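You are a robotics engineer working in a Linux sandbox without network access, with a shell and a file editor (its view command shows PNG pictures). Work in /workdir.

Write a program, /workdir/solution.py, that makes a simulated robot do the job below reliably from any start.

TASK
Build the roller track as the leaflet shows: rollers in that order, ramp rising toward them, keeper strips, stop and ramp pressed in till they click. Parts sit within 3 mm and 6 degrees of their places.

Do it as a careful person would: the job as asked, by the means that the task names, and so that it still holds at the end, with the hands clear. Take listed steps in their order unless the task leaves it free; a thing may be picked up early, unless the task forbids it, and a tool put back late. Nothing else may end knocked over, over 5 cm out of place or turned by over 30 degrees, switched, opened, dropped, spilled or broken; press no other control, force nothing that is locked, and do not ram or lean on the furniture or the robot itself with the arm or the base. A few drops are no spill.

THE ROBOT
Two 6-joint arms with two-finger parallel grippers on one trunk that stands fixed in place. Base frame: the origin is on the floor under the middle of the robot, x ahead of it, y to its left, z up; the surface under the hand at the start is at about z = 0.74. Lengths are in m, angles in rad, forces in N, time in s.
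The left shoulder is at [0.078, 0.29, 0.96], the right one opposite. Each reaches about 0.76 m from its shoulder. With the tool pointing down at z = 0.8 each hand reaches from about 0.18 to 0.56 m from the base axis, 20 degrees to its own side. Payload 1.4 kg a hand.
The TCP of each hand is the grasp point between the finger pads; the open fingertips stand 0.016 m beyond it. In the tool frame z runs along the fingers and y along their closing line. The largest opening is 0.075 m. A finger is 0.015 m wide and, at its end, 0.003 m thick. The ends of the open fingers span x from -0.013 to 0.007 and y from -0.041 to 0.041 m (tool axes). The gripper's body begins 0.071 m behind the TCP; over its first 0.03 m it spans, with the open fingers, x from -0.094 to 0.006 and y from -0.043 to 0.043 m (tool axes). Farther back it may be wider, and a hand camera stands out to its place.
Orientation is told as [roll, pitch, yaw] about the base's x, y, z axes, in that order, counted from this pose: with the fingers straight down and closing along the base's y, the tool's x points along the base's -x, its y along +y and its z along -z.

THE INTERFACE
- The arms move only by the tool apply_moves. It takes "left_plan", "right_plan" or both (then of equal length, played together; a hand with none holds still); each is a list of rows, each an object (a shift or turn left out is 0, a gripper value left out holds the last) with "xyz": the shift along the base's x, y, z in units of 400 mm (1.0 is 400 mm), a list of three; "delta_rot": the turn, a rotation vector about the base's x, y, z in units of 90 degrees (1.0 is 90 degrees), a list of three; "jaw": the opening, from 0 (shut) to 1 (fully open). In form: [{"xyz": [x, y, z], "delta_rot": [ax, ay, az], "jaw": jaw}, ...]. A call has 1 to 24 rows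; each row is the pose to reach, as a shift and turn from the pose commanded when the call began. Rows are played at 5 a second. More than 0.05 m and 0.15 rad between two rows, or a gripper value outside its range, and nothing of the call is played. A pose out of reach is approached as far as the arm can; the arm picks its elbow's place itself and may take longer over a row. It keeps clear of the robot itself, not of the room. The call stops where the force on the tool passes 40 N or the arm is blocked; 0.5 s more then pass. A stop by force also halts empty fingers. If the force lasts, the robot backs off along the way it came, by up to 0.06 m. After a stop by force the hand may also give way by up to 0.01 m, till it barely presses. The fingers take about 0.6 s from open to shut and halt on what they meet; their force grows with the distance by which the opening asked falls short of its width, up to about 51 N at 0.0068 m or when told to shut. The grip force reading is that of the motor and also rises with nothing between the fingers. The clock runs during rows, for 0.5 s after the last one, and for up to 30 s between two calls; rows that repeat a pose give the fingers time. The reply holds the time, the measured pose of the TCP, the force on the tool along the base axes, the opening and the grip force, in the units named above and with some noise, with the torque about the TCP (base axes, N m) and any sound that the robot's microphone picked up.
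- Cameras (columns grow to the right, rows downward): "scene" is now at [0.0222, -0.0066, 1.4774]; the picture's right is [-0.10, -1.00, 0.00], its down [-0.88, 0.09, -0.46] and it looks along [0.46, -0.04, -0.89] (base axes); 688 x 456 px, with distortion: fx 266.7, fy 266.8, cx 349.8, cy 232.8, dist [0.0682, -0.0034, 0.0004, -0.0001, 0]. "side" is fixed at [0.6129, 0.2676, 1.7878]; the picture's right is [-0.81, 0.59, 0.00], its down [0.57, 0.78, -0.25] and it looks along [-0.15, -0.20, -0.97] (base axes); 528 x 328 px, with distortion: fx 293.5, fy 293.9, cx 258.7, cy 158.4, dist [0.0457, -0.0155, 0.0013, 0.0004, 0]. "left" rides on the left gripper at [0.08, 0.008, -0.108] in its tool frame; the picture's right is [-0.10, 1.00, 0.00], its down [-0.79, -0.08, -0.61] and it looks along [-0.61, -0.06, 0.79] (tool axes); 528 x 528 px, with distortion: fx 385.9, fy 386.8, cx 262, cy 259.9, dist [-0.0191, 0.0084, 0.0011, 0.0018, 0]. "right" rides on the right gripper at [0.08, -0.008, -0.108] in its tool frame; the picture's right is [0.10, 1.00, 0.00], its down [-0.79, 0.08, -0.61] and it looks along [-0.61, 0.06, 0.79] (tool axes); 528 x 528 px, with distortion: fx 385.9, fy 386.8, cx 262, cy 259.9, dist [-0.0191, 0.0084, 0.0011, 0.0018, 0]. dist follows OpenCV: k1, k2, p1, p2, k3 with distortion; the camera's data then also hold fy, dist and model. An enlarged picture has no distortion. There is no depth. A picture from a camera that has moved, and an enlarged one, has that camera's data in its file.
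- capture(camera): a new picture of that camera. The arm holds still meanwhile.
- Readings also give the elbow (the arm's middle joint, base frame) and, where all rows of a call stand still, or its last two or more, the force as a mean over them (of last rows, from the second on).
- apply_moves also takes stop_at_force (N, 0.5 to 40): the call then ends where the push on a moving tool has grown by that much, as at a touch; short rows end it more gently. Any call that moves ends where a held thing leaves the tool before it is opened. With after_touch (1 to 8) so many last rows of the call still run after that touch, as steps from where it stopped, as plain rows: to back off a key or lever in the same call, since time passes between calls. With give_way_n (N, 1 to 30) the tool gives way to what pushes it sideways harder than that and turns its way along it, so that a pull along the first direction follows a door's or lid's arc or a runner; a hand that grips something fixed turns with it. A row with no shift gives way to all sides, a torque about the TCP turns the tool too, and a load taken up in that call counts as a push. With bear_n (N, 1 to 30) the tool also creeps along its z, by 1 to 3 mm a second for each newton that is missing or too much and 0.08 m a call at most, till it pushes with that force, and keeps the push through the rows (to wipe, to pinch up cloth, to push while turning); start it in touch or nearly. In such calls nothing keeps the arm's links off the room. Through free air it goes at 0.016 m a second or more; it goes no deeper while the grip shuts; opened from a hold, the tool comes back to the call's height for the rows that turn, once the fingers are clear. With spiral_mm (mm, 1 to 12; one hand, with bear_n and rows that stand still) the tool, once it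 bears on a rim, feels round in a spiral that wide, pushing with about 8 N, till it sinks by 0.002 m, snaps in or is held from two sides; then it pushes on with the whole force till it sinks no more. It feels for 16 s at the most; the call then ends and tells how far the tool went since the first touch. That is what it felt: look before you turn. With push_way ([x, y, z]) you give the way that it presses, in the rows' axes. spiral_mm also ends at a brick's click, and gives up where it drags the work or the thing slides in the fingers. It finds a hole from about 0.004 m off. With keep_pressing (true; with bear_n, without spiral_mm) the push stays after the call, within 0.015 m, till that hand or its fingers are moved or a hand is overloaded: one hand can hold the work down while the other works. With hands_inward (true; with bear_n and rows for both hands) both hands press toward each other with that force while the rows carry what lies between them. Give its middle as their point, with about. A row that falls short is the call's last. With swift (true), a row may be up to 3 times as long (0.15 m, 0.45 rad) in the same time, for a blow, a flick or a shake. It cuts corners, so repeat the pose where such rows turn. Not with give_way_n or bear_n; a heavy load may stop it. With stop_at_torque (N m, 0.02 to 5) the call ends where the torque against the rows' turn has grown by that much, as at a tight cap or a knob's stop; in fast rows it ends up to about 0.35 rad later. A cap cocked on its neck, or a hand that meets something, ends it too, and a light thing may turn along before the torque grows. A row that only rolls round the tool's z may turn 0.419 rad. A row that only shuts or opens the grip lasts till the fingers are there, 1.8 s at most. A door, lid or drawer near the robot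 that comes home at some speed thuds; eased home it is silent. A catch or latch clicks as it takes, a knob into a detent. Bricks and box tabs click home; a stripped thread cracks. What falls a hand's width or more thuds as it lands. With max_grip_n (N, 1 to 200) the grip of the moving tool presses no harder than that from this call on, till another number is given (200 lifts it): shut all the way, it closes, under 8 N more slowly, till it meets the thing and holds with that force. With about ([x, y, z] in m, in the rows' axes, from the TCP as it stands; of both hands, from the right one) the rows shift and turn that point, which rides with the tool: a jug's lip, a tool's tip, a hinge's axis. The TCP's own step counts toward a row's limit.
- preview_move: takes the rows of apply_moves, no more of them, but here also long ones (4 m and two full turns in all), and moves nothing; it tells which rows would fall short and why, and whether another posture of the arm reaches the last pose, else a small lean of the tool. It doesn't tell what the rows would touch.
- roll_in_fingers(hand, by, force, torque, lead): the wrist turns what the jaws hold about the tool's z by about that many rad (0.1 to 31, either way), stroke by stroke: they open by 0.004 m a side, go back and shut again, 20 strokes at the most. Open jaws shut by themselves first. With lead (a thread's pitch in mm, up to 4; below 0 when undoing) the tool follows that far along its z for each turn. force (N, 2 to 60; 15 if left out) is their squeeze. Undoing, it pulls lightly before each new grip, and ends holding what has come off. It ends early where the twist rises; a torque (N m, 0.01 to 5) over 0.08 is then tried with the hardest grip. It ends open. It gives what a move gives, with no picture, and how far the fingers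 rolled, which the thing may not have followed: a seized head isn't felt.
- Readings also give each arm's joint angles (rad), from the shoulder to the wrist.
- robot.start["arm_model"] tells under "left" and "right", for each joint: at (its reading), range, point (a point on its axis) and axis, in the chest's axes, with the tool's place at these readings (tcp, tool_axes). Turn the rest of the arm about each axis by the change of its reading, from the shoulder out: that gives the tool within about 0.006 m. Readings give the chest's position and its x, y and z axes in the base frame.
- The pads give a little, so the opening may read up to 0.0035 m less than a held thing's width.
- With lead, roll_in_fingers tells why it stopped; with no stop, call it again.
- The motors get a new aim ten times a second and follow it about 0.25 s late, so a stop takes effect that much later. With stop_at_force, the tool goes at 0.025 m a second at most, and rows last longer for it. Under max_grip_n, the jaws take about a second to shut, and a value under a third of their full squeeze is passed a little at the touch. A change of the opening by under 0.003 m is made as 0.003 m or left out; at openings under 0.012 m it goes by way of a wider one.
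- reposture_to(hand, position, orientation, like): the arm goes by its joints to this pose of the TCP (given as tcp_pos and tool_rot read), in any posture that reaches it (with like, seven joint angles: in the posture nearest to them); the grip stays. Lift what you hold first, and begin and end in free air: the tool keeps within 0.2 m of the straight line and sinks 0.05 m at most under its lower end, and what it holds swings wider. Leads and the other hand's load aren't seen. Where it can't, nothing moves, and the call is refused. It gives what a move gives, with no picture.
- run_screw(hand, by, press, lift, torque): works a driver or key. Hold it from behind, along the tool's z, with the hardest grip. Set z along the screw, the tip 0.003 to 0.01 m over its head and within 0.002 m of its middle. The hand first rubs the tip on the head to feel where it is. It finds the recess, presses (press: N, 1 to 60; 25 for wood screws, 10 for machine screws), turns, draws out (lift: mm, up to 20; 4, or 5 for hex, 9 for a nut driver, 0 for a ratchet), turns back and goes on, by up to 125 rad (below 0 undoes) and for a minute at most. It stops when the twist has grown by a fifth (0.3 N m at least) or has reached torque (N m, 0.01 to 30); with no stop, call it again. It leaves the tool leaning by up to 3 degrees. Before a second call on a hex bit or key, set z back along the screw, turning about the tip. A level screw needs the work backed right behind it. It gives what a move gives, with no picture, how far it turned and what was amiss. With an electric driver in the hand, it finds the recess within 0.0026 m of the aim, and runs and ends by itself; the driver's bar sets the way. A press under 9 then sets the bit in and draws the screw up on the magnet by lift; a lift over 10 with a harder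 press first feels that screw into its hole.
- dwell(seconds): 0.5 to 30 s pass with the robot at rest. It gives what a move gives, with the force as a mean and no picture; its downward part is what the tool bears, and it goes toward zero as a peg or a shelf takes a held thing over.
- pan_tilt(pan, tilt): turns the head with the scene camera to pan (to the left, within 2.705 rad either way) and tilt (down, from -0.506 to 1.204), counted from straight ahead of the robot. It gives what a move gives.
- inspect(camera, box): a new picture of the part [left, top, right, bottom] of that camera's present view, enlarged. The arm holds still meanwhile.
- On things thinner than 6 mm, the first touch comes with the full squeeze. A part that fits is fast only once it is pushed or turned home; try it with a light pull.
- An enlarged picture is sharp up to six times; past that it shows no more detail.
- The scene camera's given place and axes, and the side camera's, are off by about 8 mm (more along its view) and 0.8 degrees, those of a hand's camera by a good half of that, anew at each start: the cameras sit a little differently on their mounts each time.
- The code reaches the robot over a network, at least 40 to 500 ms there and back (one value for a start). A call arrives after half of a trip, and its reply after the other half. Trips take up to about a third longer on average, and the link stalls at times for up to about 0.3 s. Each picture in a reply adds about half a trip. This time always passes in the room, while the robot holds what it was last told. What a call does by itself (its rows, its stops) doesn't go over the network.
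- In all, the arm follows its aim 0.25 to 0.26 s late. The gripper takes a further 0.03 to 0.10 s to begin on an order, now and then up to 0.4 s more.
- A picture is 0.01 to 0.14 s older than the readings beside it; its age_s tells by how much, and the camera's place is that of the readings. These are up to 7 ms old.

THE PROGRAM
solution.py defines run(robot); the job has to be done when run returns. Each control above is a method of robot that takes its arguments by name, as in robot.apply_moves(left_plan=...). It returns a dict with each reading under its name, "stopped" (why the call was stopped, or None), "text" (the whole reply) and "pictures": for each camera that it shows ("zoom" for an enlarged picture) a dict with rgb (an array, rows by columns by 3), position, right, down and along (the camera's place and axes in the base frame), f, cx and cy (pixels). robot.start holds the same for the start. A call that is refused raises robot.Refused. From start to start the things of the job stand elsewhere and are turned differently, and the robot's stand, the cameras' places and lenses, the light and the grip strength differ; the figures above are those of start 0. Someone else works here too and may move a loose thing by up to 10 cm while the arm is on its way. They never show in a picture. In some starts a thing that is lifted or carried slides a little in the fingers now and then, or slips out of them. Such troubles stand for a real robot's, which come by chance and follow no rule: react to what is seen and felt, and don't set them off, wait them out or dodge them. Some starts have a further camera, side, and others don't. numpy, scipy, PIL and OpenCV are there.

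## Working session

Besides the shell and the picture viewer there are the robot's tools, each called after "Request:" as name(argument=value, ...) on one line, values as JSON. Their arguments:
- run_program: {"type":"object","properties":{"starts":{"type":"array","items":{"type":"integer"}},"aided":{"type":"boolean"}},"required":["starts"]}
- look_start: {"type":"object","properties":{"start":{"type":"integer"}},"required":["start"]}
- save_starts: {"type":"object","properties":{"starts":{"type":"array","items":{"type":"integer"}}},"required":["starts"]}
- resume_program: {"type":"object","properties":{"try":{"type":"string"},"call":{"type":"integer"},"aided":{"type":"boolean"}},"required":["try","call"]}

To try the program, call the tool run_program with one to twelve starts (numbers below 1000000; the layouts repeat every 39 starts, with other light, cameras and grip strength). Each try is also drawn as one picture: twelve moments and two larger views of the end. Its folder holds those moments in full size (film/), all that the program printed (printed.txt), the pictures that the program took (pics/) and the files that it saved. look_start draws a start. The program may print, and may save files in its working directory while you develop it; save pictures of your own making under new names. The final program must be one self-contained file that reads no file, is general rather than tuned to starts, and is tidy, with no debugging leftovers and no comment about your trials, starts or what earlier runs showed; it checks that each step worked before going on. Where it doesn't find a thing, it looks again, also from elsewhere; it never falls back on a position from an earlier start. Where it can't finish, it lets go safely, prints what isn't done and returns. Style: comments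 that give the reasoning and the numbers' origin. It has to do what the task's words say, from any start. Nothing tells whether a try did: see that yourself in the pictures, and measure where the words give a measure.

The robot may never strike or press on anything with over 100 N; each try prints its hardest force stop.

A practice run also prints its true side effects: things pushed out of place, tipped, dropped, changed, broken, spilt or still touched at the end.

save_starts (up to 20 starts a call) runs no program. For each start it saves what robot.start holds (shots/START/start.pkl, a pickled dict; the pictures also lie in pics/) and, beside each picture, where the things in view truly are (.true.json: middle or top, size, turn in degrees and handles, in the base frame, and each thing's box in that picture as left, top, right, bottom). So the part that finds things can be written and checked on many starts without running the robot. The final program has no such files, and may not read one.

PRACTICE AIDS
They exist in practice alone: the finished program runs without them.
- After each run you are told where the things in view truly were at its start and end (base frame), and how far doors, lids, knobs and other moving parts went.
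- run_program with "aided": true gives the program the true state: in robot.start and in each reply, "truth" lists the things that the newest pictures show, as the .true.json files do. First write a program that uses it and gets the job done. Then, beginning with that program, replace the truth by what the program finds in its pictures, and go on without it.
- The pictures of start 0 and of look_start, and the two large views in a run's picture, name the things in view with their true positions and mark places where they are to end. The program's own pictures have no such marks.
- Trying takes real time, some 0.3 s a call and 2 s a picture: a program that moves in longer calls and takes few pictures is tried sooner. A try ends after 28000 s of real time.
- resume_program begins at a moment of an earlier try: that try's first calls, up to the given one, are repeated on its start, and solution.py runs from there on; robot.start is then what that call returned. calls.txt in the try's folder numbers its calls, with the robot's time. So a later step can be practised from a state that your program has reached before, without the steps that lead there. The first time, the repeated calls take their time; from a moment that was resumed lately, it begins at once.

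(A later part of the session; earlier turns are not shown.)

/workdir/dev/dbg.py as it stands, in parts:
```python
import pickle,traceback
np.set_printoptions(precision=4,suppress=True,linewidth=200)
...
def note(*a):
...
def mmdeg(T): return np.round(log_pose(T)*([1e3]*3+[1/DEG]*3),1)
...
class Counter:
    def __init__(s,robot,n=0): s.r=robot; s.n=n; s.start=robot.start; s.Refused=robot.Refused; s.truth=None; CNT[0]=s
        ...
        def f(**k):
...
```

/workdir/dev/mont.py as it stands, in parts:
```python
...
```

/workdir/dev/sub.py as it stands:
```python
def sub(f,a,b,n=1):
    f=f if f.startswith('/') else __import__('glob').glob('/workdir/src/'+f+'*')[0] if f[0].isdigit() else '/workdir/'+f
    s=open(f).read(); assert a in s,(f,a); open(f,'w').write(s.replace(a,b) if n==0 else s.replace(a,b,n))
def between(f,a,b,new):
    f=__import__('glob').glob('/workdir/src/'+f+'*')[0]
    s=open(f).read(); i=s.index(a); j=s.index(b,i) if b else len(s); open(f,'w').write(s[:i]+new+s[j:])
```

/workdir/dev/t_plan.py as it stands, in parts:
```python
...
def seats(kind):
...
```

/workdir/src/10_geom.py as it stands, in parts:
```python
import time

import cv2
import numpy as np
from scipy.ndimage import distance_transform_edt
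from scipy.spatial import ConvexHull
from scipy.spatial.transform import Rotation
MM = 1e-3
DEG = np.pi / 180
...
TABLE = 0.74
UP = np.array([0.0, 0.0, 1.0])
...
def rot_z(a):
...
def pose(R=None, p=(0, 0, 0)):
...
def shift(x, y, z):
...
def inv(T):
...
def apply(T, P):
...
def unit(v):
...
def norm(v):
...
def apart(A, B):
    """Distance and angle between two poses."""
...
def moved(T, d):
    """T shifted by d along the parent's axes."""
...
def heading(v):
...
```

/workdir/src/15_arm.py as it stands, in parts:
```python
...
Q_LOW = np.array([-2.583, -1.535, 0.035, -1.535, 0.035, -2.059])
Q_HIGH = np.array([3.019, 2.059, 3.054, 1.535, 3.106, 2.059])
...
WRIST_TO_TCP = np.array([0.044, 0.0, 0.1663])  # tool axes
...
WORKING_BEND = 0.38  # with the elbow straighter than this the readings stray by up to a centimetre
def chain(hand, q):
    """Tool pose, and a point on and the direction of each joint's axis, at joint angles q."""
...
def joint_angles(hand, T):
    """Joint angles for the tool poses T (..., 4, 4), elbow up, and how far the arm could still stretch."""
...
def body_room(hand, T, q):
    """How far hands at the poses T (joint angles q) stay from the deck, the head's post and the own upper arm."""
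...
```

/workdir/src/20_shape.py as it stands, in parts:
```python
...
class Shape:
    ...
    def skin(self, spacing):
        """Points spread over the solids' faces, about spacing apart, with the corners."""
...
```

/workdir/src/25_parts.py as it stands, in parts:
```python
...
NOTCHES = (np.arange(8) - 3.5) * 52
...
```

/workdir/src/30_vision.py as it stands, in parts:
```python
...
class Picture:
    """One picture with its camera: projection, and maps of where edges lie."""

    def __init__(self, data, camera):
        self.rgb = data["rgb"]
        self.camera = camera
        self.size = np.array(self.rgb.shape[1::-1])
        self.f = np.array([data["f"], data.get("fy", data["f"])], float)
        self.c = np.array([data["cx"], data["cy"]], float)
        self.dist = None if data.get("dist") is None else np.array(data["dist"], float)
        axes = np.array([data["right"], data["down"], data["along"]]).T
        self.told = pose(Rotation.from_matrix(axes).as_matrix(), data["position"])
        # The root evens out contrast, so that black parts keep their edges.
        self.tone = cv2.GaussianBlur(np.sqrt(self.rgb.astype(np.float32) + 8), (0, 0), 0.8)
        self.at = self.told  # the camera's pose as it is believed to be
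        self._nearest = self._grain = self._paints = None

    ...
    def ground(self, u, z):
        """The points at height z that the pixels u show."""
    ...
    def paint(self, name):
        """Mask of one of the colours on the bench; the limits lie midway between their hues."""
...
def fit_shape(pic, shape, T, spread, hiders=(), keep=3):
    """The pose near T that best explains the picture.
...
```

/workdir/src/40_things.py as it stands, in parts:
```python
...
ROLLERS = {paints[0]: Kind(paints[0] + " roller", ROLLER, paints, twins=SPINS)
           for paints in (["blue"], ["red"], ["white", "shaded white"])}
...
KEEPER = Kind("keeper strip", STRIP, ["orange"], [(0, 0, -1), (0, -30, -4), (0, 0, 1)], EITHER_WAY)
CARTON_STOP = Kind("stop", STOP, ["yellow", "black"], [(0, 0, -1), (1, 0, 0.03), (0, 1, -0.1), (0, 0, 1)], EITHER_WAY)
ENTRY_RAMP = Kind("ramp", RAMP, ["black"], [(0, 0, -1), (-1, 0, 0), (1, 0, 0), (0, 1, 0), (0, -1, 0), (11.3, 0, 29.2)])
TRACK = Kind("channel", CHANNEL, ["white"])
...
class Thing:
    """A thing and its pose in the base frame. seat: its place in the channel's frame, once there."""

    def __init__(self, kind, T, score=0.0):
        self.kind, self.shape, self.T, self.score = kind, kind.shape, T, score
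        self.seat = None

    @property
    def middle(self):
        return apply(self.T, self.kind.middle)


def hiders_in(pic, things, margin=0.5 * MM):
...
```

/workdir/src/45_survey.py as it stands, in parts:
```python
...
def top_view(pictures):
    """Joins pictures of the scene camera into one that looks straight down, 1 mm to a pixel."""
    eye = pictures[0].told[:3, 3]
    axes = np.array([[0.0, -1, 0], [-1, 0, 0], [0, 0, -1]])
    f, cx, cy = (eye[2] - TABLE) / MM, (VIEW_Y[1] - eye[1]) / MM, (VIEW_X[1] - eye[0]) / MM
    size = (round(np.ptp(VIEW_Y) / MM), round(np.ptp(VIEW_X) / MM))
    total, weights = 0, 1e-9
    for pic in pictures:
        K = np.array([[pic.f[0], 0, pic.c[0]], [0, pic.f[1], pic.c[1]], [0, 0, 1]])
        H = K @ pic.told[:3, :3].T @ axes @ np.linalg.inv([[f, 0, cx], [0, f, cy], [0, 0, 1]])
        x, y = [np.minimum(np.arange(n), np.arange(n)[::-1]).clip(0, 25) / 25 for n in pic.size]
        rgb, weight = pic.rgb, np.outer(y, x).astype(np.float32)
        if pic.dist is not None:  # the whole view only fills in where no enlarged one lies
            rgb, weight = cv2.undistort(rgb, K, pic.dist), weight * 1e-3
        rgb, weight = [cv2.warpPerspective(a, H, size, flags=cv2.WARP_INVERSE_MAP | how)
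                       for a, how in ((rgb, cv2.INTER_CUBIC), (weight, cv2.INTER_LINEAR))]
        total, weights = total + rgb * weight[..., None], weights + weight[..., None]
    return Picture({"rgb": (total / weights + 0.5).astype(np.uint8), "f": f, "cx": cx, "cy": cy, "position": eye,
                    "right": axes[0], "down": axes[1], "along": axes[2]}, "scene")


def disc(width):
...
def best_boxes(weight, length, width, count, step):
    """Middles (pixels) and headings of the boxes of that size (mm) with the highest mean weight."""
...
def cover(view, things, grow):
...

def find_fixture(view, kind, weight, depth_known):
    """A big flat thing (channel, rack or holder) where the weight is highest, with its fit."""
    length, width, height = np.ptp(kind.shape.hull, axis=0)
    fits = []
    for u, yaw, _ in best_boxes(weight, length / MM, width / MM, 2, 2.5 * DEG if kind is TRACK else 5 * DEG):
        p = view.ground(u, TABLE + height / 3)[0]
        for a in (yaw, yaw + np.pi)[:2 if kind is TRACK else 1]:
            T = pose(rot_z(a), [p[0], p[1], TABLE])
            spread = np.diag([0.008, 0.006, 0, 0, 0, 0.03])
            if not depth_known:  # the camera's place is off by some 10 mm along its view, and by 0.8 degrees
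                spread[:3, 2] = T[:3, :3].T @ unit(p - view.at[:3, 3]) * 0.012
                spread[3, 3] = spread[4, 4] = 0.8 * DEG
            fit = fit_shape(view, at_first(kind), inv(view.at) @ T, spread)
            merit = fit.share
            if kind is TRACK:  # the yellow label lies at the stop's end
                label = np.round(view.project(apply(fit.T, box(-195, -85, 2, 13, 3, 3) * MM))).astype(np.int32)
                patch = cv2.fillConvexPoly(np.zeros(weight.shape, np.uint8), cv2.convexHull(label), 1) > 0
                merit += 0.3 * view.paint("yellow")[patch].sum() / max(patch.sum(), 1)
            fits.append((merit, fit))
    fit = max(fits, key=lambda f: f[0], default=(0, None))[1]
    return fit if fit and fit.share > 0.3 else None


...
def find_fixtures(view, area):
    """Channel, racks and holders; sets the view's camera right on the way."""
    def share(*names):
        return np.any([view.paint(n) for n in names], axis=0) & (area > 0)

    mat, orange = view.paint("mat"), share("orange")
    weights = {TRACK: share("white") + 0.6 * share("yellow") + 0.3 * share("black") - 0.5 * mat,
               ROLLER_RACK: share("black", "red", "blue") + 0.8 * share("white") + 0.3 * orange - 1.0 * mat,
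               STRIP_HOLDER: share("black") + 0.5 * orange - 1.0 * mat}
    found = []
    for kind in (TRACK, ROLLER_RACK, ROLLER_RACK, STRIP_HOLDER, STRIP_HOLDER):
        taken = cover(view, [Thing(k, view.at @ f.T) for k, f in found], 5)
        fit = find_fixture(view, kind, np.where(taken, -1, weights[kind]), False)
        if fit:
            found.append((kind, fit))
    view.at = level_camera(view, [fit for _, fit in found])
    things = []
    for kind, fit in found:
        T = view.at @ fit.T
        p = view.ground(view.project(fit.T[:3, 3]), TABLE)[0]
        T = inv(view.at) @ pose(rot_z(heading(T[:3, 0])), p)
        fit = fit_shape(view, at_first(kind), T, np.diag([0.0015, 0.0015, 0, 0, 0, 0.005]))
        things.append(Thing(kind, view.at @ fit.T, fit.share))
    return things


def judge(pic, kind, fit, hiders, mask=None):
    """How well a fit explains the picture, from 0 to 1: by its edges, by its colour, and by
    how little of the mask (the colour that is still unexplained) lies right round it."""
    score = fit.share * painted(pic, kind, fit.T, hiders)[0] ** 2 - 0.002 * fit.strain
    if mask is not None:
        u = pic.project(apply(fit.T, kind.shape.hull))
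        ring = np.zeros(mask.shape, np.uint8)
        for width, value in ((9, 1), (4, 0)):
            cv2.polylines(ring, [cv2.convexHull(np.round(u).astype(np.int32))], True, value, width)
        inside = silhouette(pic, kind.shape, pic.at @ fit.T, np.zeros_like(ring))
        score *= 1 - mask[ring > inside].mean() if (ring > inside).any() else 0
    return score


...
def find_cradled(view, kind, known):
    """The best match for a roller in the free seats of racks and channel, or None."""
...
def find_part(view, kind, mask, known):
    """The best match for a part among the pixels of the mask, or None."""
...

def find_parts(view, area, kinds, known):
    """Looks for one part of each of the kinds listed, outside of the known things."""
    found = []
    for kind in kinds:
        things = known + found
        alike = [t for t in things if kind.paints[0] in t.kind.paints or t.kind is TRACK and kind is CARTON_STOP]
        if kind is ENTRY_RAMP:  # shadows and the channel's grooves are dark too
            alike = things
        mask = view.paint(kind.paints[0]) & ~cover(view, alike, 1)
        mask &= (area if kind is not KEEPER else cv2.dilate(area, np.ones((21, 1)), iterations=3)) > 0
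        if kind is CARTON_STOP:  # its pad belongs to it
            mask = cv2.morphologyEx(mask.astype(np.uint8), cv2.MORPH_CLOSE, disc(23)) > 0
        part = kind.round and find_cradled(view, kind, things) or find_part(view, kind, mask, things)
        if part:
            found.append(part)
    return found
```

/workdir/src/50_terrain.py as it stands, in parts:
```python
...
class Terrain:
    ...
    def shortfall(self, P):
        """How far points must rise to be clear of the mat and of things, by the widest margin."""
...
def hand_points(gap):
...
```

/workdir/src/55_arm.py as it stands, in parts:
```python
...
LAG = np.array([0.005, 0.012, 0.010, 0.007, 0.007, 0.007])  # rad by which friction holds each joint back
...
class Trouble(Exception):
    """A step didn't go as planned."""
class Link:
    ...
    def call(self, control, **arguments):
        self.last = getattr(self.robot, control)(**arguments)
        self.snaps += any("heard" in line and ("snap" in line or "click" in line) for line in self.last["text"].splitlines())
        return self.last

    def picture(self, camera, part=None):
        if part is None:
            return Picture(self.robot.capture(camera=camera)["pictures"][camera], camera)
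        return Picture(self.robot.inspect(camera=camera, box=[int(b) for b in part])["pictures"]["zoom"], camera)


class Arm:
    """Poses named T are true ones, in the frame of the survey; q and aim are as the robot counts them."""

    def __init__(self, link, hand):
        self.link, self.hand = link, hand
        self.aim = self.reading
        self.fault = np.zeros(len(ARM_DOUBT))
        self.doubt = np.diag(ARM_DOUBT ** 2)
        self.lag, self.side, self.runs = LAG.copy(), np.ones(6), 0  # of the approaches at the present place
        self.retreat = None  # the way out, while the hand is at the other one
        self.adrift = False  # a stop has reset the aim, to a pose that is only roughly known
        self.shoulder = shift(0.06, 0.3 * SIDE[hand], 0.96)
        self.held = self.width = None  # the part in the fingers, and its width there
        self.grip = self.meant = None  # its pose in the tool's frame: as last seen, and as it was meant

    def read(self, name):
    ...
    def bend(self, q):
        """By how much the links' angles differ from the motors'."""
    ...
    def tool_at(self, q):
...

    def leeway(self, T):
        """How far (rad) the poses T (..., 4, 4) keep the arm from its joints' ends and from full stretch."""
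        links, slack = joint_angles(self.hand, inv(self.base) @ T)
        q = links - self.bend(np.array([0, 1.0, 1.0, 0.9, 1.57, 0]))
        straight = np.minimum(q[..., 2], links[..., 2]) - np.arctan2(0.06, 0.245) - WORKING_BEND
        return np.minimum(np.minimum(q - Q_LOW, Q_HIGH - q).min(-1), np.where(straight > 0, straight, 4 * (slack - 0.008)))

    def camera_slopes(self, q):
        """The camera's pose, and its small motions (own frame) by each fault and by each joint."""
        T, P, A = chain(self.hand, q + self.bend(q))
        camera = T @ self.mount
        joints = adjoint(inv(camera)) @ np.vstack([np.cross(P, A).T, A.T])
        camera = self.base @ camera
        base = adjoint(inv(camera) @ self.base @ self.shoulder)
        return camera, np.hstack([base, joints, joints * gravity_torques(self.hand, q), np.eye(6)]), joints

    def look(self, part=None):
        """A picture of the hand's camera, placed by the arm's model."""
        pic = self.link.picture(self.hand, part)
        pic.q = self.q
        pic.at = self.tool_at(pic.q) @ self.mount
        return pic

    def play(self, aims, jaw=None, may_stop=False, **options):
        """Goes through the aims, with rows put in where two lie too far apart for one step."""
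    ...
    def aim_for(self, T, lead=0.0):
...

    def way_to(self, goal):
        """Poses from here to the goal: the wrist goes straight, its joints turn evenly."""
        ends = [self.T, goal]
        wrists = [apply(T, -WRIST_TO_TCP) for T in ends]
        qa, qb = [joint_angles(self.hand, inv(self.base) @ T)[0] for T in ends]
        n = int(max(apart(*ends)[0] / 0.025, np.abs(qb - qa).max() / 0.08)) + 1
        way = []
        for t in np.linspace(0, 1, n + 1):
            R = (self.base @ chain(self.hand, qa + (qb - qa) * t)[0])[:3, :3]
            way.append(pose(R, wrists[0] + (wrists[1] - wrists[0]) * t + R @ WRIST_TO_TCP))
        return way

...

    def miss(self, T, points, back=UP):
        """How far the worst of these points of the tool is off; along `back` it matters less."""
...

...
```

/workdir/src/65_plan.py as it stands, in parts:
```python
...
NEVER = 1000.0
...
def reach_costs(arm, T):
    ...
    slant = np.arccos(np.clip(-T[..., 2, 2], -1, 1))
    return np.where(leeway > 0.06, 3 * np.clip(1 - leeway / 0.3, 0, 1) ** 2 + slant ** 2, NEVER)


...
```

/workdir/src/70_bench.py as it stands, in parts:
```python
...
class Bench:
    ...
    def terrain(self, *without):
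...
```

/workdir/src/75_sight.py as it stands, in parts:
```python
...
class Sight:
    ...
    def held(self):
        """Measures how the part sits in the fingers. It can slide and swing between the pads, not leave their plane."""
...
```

```bash
cd /workdir; cp -r src /tmp/src_bak5; cat > /tmp/e.py <<'E'
exec(open('/workdir/dev/sub.py').read())
sub('10','import time\n\n','')
sub('dev/dbg.py','import pickle,traceback','import pickle,traceback,time')
sub('10','from scipy.spatial import ConvexHull','from scipy.optimize import linear_sum_assignment\nfrom scipy.spatial import ConvexHull')
# ---- arm
sub('55','''        self.last = getattr(self.robot, control)(**arguments)
''','''        try:
            self.last = getattr(self.robot, control)(**arguments)
        except self.robot.Refused as refusal:
            raise Trouble(refusal) from refusal
''')
sub('55','''        self.retreat = None  # the way out, while the hand is at the other one
''','''        self.retreat = None  # the way out, while the hand is at the other one
        self.shunned = []  # poses at which something went wrong
''')
between('55','    def leeway(self, T):','    def camera_slopes','''    def leeway(self, T):
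        """How far (rad) the poses T (..., 4, 4) keep the arm from its joints' ends, from full stretch
        and from the robot's body; 0.1 m counts as 1 rad there."""
        T = inv(self.base) @ T
        links, slack = joint_angles(self.hand, T)
        q = links - self.bend(np.array([0, 1.0, 1.0, 0.9, 1.57, 0]))
        straight = np.minimum(q[..., 2], links[..., 2]) - np.arctan2(0.06, 0.245) - WORKING_BEND
        return np.min([np.minimum(q - Q_LOW, Q_HIGH - q).min(-1), np.where(straight > 0, straight, 4 * (slack - 0.008)),
                       10 * (body_room(self.hand, T, q) - 0.01)], axis=0)

''')
between('55','    def way_to(self, goal):','    def miss(','''    def way_to(self, goal, bulge):
        """Poses from here to the goal: the wrist swings round the shoulder, and its joints turn evenly."""
        ends = [inv(self.base) @ T for T in (self.T, goal)]
        wrists = [apply(T, -WRIST_TO_TCP) - self.shoulder[:3, 3] for T in ends]
        a, b = [np.r_[norm(w[:2]), heading(w), w[2], joint_angles(self.hand, T)[0]] for w, T in zip(wrists, ends)]
        n = int(max((apart(*ends)[0] + 2 * bulge) / 0.025, np.abs(b - a).max() / 0.08)) + 1
        way = []
        for t in np.linspace(0, 1, n + 1):
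            out, swing, high, *q = a + (b - a) * t
            R, more = chain(self.hand, q)[0][:3, :3], bulge * np.sin(np.pi * t) ** 0.6
            wrist = self.shoulder[:3, 3] + rot_z(swing) @ [out + more, 0, high + more / 2]
            way.append(self.base @ pose(R, wrist + R @ WRIST_TO_TCP))
        return way

    def travel(self, goal, terrain, clear=0.015, jaw=None):
        """Goes to the goal, no higher than keeps the hand and its load clear of everything."""
        points = hand_points(max(self.gap, jaw or 0))[::2]
        if self.held:
            points = np.vstack([points, apply(self.grip, self.held.kind.skin[::3])])
        ways = []
        for bulge in (0, 0.04, 0.08, 0.13):
            way = self.way_to(goal, bulge)
            heights = np.array([T[2, 3] + max(0.0, terrain.shortfall(apply(T, points)) + clear) for T in way])
            heights = np.max([np.pad(heights, 2, "edge")[k:k + len(way)] for k in range(5)], axis=0)
            heights = np.minimum(np.maximum.accumulate(heights), np.maximum.accumulate(heights[::-1])[::-1])
            way = [moved(T, (z - T[2, 3]) * UP) for T, z in zip(way, heights)]
            leeway = self.leeway(np.array(way[1:]))
            ways.append((np.maximum(0.1 - leeway, 0).sum() + bulge, leeway.min(), way))
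            if leeway.min() > 0.1:
                break
        _, leeway, way = min(ways, key=lambda w: w[0])
        if leeway < -0.15:
            raise Trouble("no way within reach")
        # The arm cuts corners, so it rests a row at the top of the lift and before sinking.
        aims = [self.aim_for(T) for T in way[:1] + way + way[-1:] + [goal]]
        self.lag, self.runs = np.clip(0.5 * (self.lag + LAG), 0, 2 * LAG), 0
        self.play(aims[:2])
        self.play(aims[2:], jaw)

''')
sub('65','''    return np.where(leeway > 0.06, 3 * np.clip(1 - leeway / 0.3, 0, 1) ** 2 + slant ** 2, NEVER)
''','''    costs = np.where(leeway > 0.06, 3 * np.clip(1 - leeway / 0.3, 0, 1) ** 2 + slant ** 2, NEVER)
    for bad in arm.shunned:
        costs += 3 * (np.linalg.norm((T - bad) * [0.08, 0.08, 0.08, 1], axis=(-2, -1)) < 0.03)
    return costs
''')
# ---- things
sub('40','''    """A thing and its pose in the base frame. seat: its place in the channel's frame, once there."""
''','''    """A thing and its pose in the base frame. seat: its place in the channel's frame, once there.
    fast: it has been pressed home."""
''')
sub('40','''        self.seat = None

    @property
    def middle(self):
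        return apply(self.T, self.kind.middle)
''','''        self.seat, self.fast = None, False

    @property
    def middle(self):
        return apply(self.T, self.kind.middle)

    def lies_at(self, T):
        """Whether it has that pose, as far as one picture can tell."""
        if self.kind.round:
            return norm(self.middle - T[:3, 3]) < 0.004 and norm(np.cross(self.T[:3, 1], T[:3, 1])) < 6 * DEG
        return (norm(self.middle - apply(T, self.kind.middle)) < 0.006
                and min(apart(self.T, T @ twin)[1] for twin in self.kind.twins) < 8 * DEG)


def notch(colour, k):
    return ROLLERS[colour], shift(NOTCHES[k] * MM, 0, 25 * MM)


# The leaflet's steps: the kinds of parts with their seats. The notches count from the stop's end.
STEPS = [[notch("blue", 7), notch("red", 1), notch("red", 4)],
         [notch("white", k) for k in (0, 2, 3, 5, 6)],
         [(KEEPER, shift(x * MM, y * MM, 3 * MM)) for x in (-103, 103) for y in (-28, 28)],
         [(CARTON_STOP, shift(-225 * MM, 0, 3 * MM))],
         [(ENTRY_RAMP, shift(222 * MM, 0, 3 * MM))]]
PLACES = sum(STEPS, [])
''')
# ---- survey
sub('45','''    """Joins pictures of the scene camera into one that looks straight down, 1 mm to a pixel."""
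    eye = pictures[0].told[:3, 3]''','''    """Joins pictures from one place into one that looks straight down, 1 mm to a pixel."""
    eye = pictures[0].at[:3, 3]''')
sub('45','pic.told[:3, :3].T @ axes','pic.at[:3, :3].T @ axes')
sub('45','''"along": axes[2]}, "scene")''','''"along": axes[2]})''')
sub('45','def find_fixture(view, kind, weight, depth_known):','def find_fixture(view, kind, weight):')
sub('45','''            if not depth_known:  # the camera's place is off by some 10 mm along its view, and by 0.8 degrees
                spread[:3, 2] = T[:3, :3].T @ unit(p - view.at[:3, 3]) * 0.012
                spread[3, 3] = spread[4, 4] = 0.8 * DEG
''','''            # The camera's place is off by some 10 mm along its view, and by 0.8 degrees.
            spread[:3, 2] = T[:3, :3].T @ unit(p - view.at[:3, 3]) * 0.012
            spread[3, 3] = spread[4, 4] = 0.8 * DEG
''')
sub('45','weights[kind]), False)','weights[kind]))')
sub('45','''def judge(pic,''','''def find_channel_again(view, area, shape, was, fixed):
    """The pose of the channel, whose shape includes its parts: where it was, else anywhere. Or None."""
    weight = ((area > 0) & ~cover(view, fixed, 2)) * (1.0 - 1.5 * view.paint("mat"))
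    guesses = [was]
    for u, yaw, _ in best_boxes(weight, 480, 68, 3, 2.5 * DEG):
        # Both ends look alike once the label is covered; a push doesn't turn it half round.
        yaw += np.pi * (np.cos(yaw - heading(was[:3, 0])) < 0)
        guesses.append(pose(rot_z(yaw), view.ground(u, TABLE + 0.012)[0] - 0.012 * UP))
    fits = [fit_shape(view, shape, inv(view.at) @ T, np.diag([0.008, 0.006, 0, 0, 0, 0.03])) for T in guesses]
    fit = max(fits, key=lambda f: f.share)
    note(" channel again", np.round([f.share for f in fits], 2), mmdeg(inv(was) @ view.at @ fit.T))
    return view.at @ fit.T if fit.share > 0.35 else None


def judge(pic,''')
between('45','def find_parts(view','\x00' if False else None,'''def find_as_before(view, part, known, mask=None):
    """How well a part matches the picture where it is thought to be."""
    hiders = hiders_in(view, [t for t in known if t is not part], -1 * MM)
    spread = play(part.kind, part.T, [0.0015, 0.0015, 0], 0.7 * DEG)
    return judge(view, part.kind, fit_shape(view, part.shape, inv(view.at) @ part.T, spread, hiders), hiders, mask)


def find_parts(view, area, kinds, known, before=()):
    """Looks for one part of each of the kinds listed, outside of the known things. A part of `before`
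    that still lies as it did keeps its pose, which may stem from a closer look."""
    found = []
    for kind in kinds:
        things = known + found
        alike = [t for t in things if kind.paints[0] in t.kind.paints or t.kind is TRACK and kind is CARTON_STOP]
        if kind is ENTRY_RAMP:  # shadows and the channel's grooves are dark too
            alike = things
        mask = view.paint(kind.paints[0]) & ~cover(view, alike, 1)
        mask &= (area if kind is not KEEPER else cv2.dilate(area, np.ones((21, 1)), iterations=3)) > 0
        if kind is CARTON_STOP:  # its pad belongs to it
            mask = cv2.morphologyEx(mask.astype(np.uint8), cv2.MORPH_CLOSE, disc(23)) > 0
        part = kind.round and find_cradled(view, kind, things) or find_part(view, kind, mask, things)
        for old in before:
            if old.kind is kind and old not in found and (part is None or norm(old.middle - part.middle) < 0.04):
                old.score = find_as_before(view, old, things, None if kind.round else mask)
                if old.score > (part.score - 0.06 if part else 0.35):
                    part = old
        if part:
            found.append(part)
    return found
''')
sub('30','''    def __init__(self, data, camera):
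        self.rgb = data["rgb"]
        self.camera = camera
''','''    def __init__(self, data):
        self.rgb = data["rgb"]
''')
sub('30','''        self.told = pose(Rotation.from_matrix(axes).as_matrix(), data["position"])
''','''        self.at = pose(Rotation.from_matrix(axes).as_matrix(), data["position"])  # as it is believed to be
''')
sub('30','''        self.at = self.told  # the camera's pose as it is believed to be
''','')
between('55','    def picture(self, camera, part=None):','class Arm','''    def picture(self, camera, rows=None):
        data = self.robot.capture(camera=camera)["pictures"][camera]
        return Picture({**data, "rgb": data["rgb"][:rows]})

    def enlarged(self, camera, part):
        return Picture(self.robot.inspect(camera=camera, box=[int(b) for b in part])["pictures"]["zoom"])


''')
sub('55','''    def look(self, part=None):''','''    def look(self, rows=None):''')
sub('55','''self.link.picture(self.hand, part)
        pic.q = self.q
        pic.at = self.tool_at(pic.q) @ self.mount''','''self.link.picture(self.hand, rows)
        pic.at = self.T @ self.mount''')
E
python3 /tmp/e.py; cat dev/lib.py dev/t_survey.py
```

```text
import glob,pickle,sys,json
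sys.path.insert(0,'/workdir/dev')
for _f in sorted(glob.glob('/workdir/src/*.py')): exec(compile(open(_f).read(),_f,'exec'))
from mont import mont
np.set_printoptions(precision=4,suppress=True,linewidth=170)
def overlay(pic,items,hiders=(),scale=1,gam=1.,step=5):
    im=cv2.resize((255*(pic.rgb/255.)**gam).astype(np.uint8),None,fx=scale,fy=scale,interpolation=cv2.INTER_CUBIC)
    for k,(sh,T) in enumerate(items):
        P,D,w,_=outline(pic,sh,T,hiders,step/scale)
        for u in pic.project(apply(T,P)):
            u=(u+.5)*scale-.5; cv2.circle(im,(int(round(u[0]*8)),int(round(u[1]*8))),5,[(255,0,255),(0,255,0),(0,255,255)][k%3],-1,cv2.LINE_AA,3)
    return im
def loadpic(f):
    p=json.load(open(f+'.json')); p['rgb']=cv2.imread(f+'.png')[...,::-1].copy(); return p
def lastrun(s): return sorted(glob.glob(f'/workdir/runs/*_start{s}'))[-1]
def unkeep(l):
    t=l['told']; p=Picture(dict(rgb=cv2.imdecode(l['rgb'],1),f=l['f'][0],fy=l['f'][1],cx=l['c'][0],cy=l['c'][1],dist=l['dist'],position=t[:3,3],right=t[:3,0],down=t[:3,1],along=t[:3,2]),l['camera']); p.at=l['at']; p.q=l['q']; return p
KINDS={k.name:k for k in list(ROLLERS.values())+[KEEPER,CARTON_STOP,ENTRY_RAMP,TRACK,ROLLER_RACK,STRIP_HOLDER]}
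exec(open('/workdir/dev/layouts.py').read().split("if __name__")[0])
ALL=[KEEPER]*4+[ROLLERS['blue']]+[ROLLERS['red']]*2+[ROLLERS['white']]*5+[CARTON_STOP,ENTRY_RAMP]
NM={'track channel':'channel','plain roller':'white roller','brake roller':'red roller','entry roller':'blue roller','keeper strip':'keeper strip','carton stop':'stop','entry ramp':'ramp'}
ims=[]
for s in [int(a) for a in sys.argv[1:]]:
    L=pickle.load(open(f'runs/009_start{s}/log.pkl','rb')); t0=time.time()
    view=top_view([Picture(l['pic'],'scene') for l in L[:7]]); area,cards=bench_area(view); t1=time.time()
    fx=find_fixtures(view,area); t2=time.time(); parts=find_parts(view,area,ALL,fx); t3=time.time()
    print('== start',s,'t %.1f %.1f %.1f'%(t1-t0,t2-t1,t3-t2),'cards',len(cards),'fix',[(round(float(t.score),2)) for t in fx],'parts',len(parts))
    tr=[t for t in things(s) if t['name'] in NM]; pairs=[]
    for t in [fx[0]]+parts:
        c=[u for u in tr if NM[u['name']]==t.kind.name]
        if c:
            u=min(c,key=lambda u:norm(t.middle-u['centre']))
            if norm(t.middle-u['centre'])<.05: pairs.append((t,u)); continue
        print('   unmatched',t.kind.name,t.middle,round(t.score,2))
    A=np.array([t.middle for t,u in pairs]);B=np.array([u['centre'] for t,u in pairs]); a=(A-A.mean(0))[:,:2]@[1,1j]; b=(B-B.mean(0))[:,:2]@[1,1j]; ang=np.angle((b*a.conj()).sum())
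    E=(A-A.mean(0))@rot_z(ang).T-(B-B.mean(0)); E[:,2]=A[:,2]-B[:,2]
    for (t,u),e in zip(pairs,E):
        tilt=np.degrees(np.arccos(t.T[2,2])); 
        if norm(e)>.0022 or t.score<.4 or (not t.kind.round and abs(tilt-u['tilt'])>3): print('   %-13s sc %.2f err'%(t.kind.name,t.score),np.round(e*1e3,1),'tilt %.0f/%d'%(tilt,u['tilt']),'xaxis',np.round(t.T[:3,0],2),'yaw %.0f/%d'%(np.degrees(heading(t.T[:3,1])+ang)-90 if t.kind is not KEEPER else np.degrees(heading(t.T[:3,0])+ang),u['yaw']))
    im=overlay(view,[(t.shape,inv(view.at)@t.T) for t in fx+parts],gam=.7,step=4); im[area==0]//=2; ims.append(im[:,150:1450])
mont(ims,2 if len(ims)>2 else 1,'/tmp/m.png',800 if len(ims)>2 else None)
```

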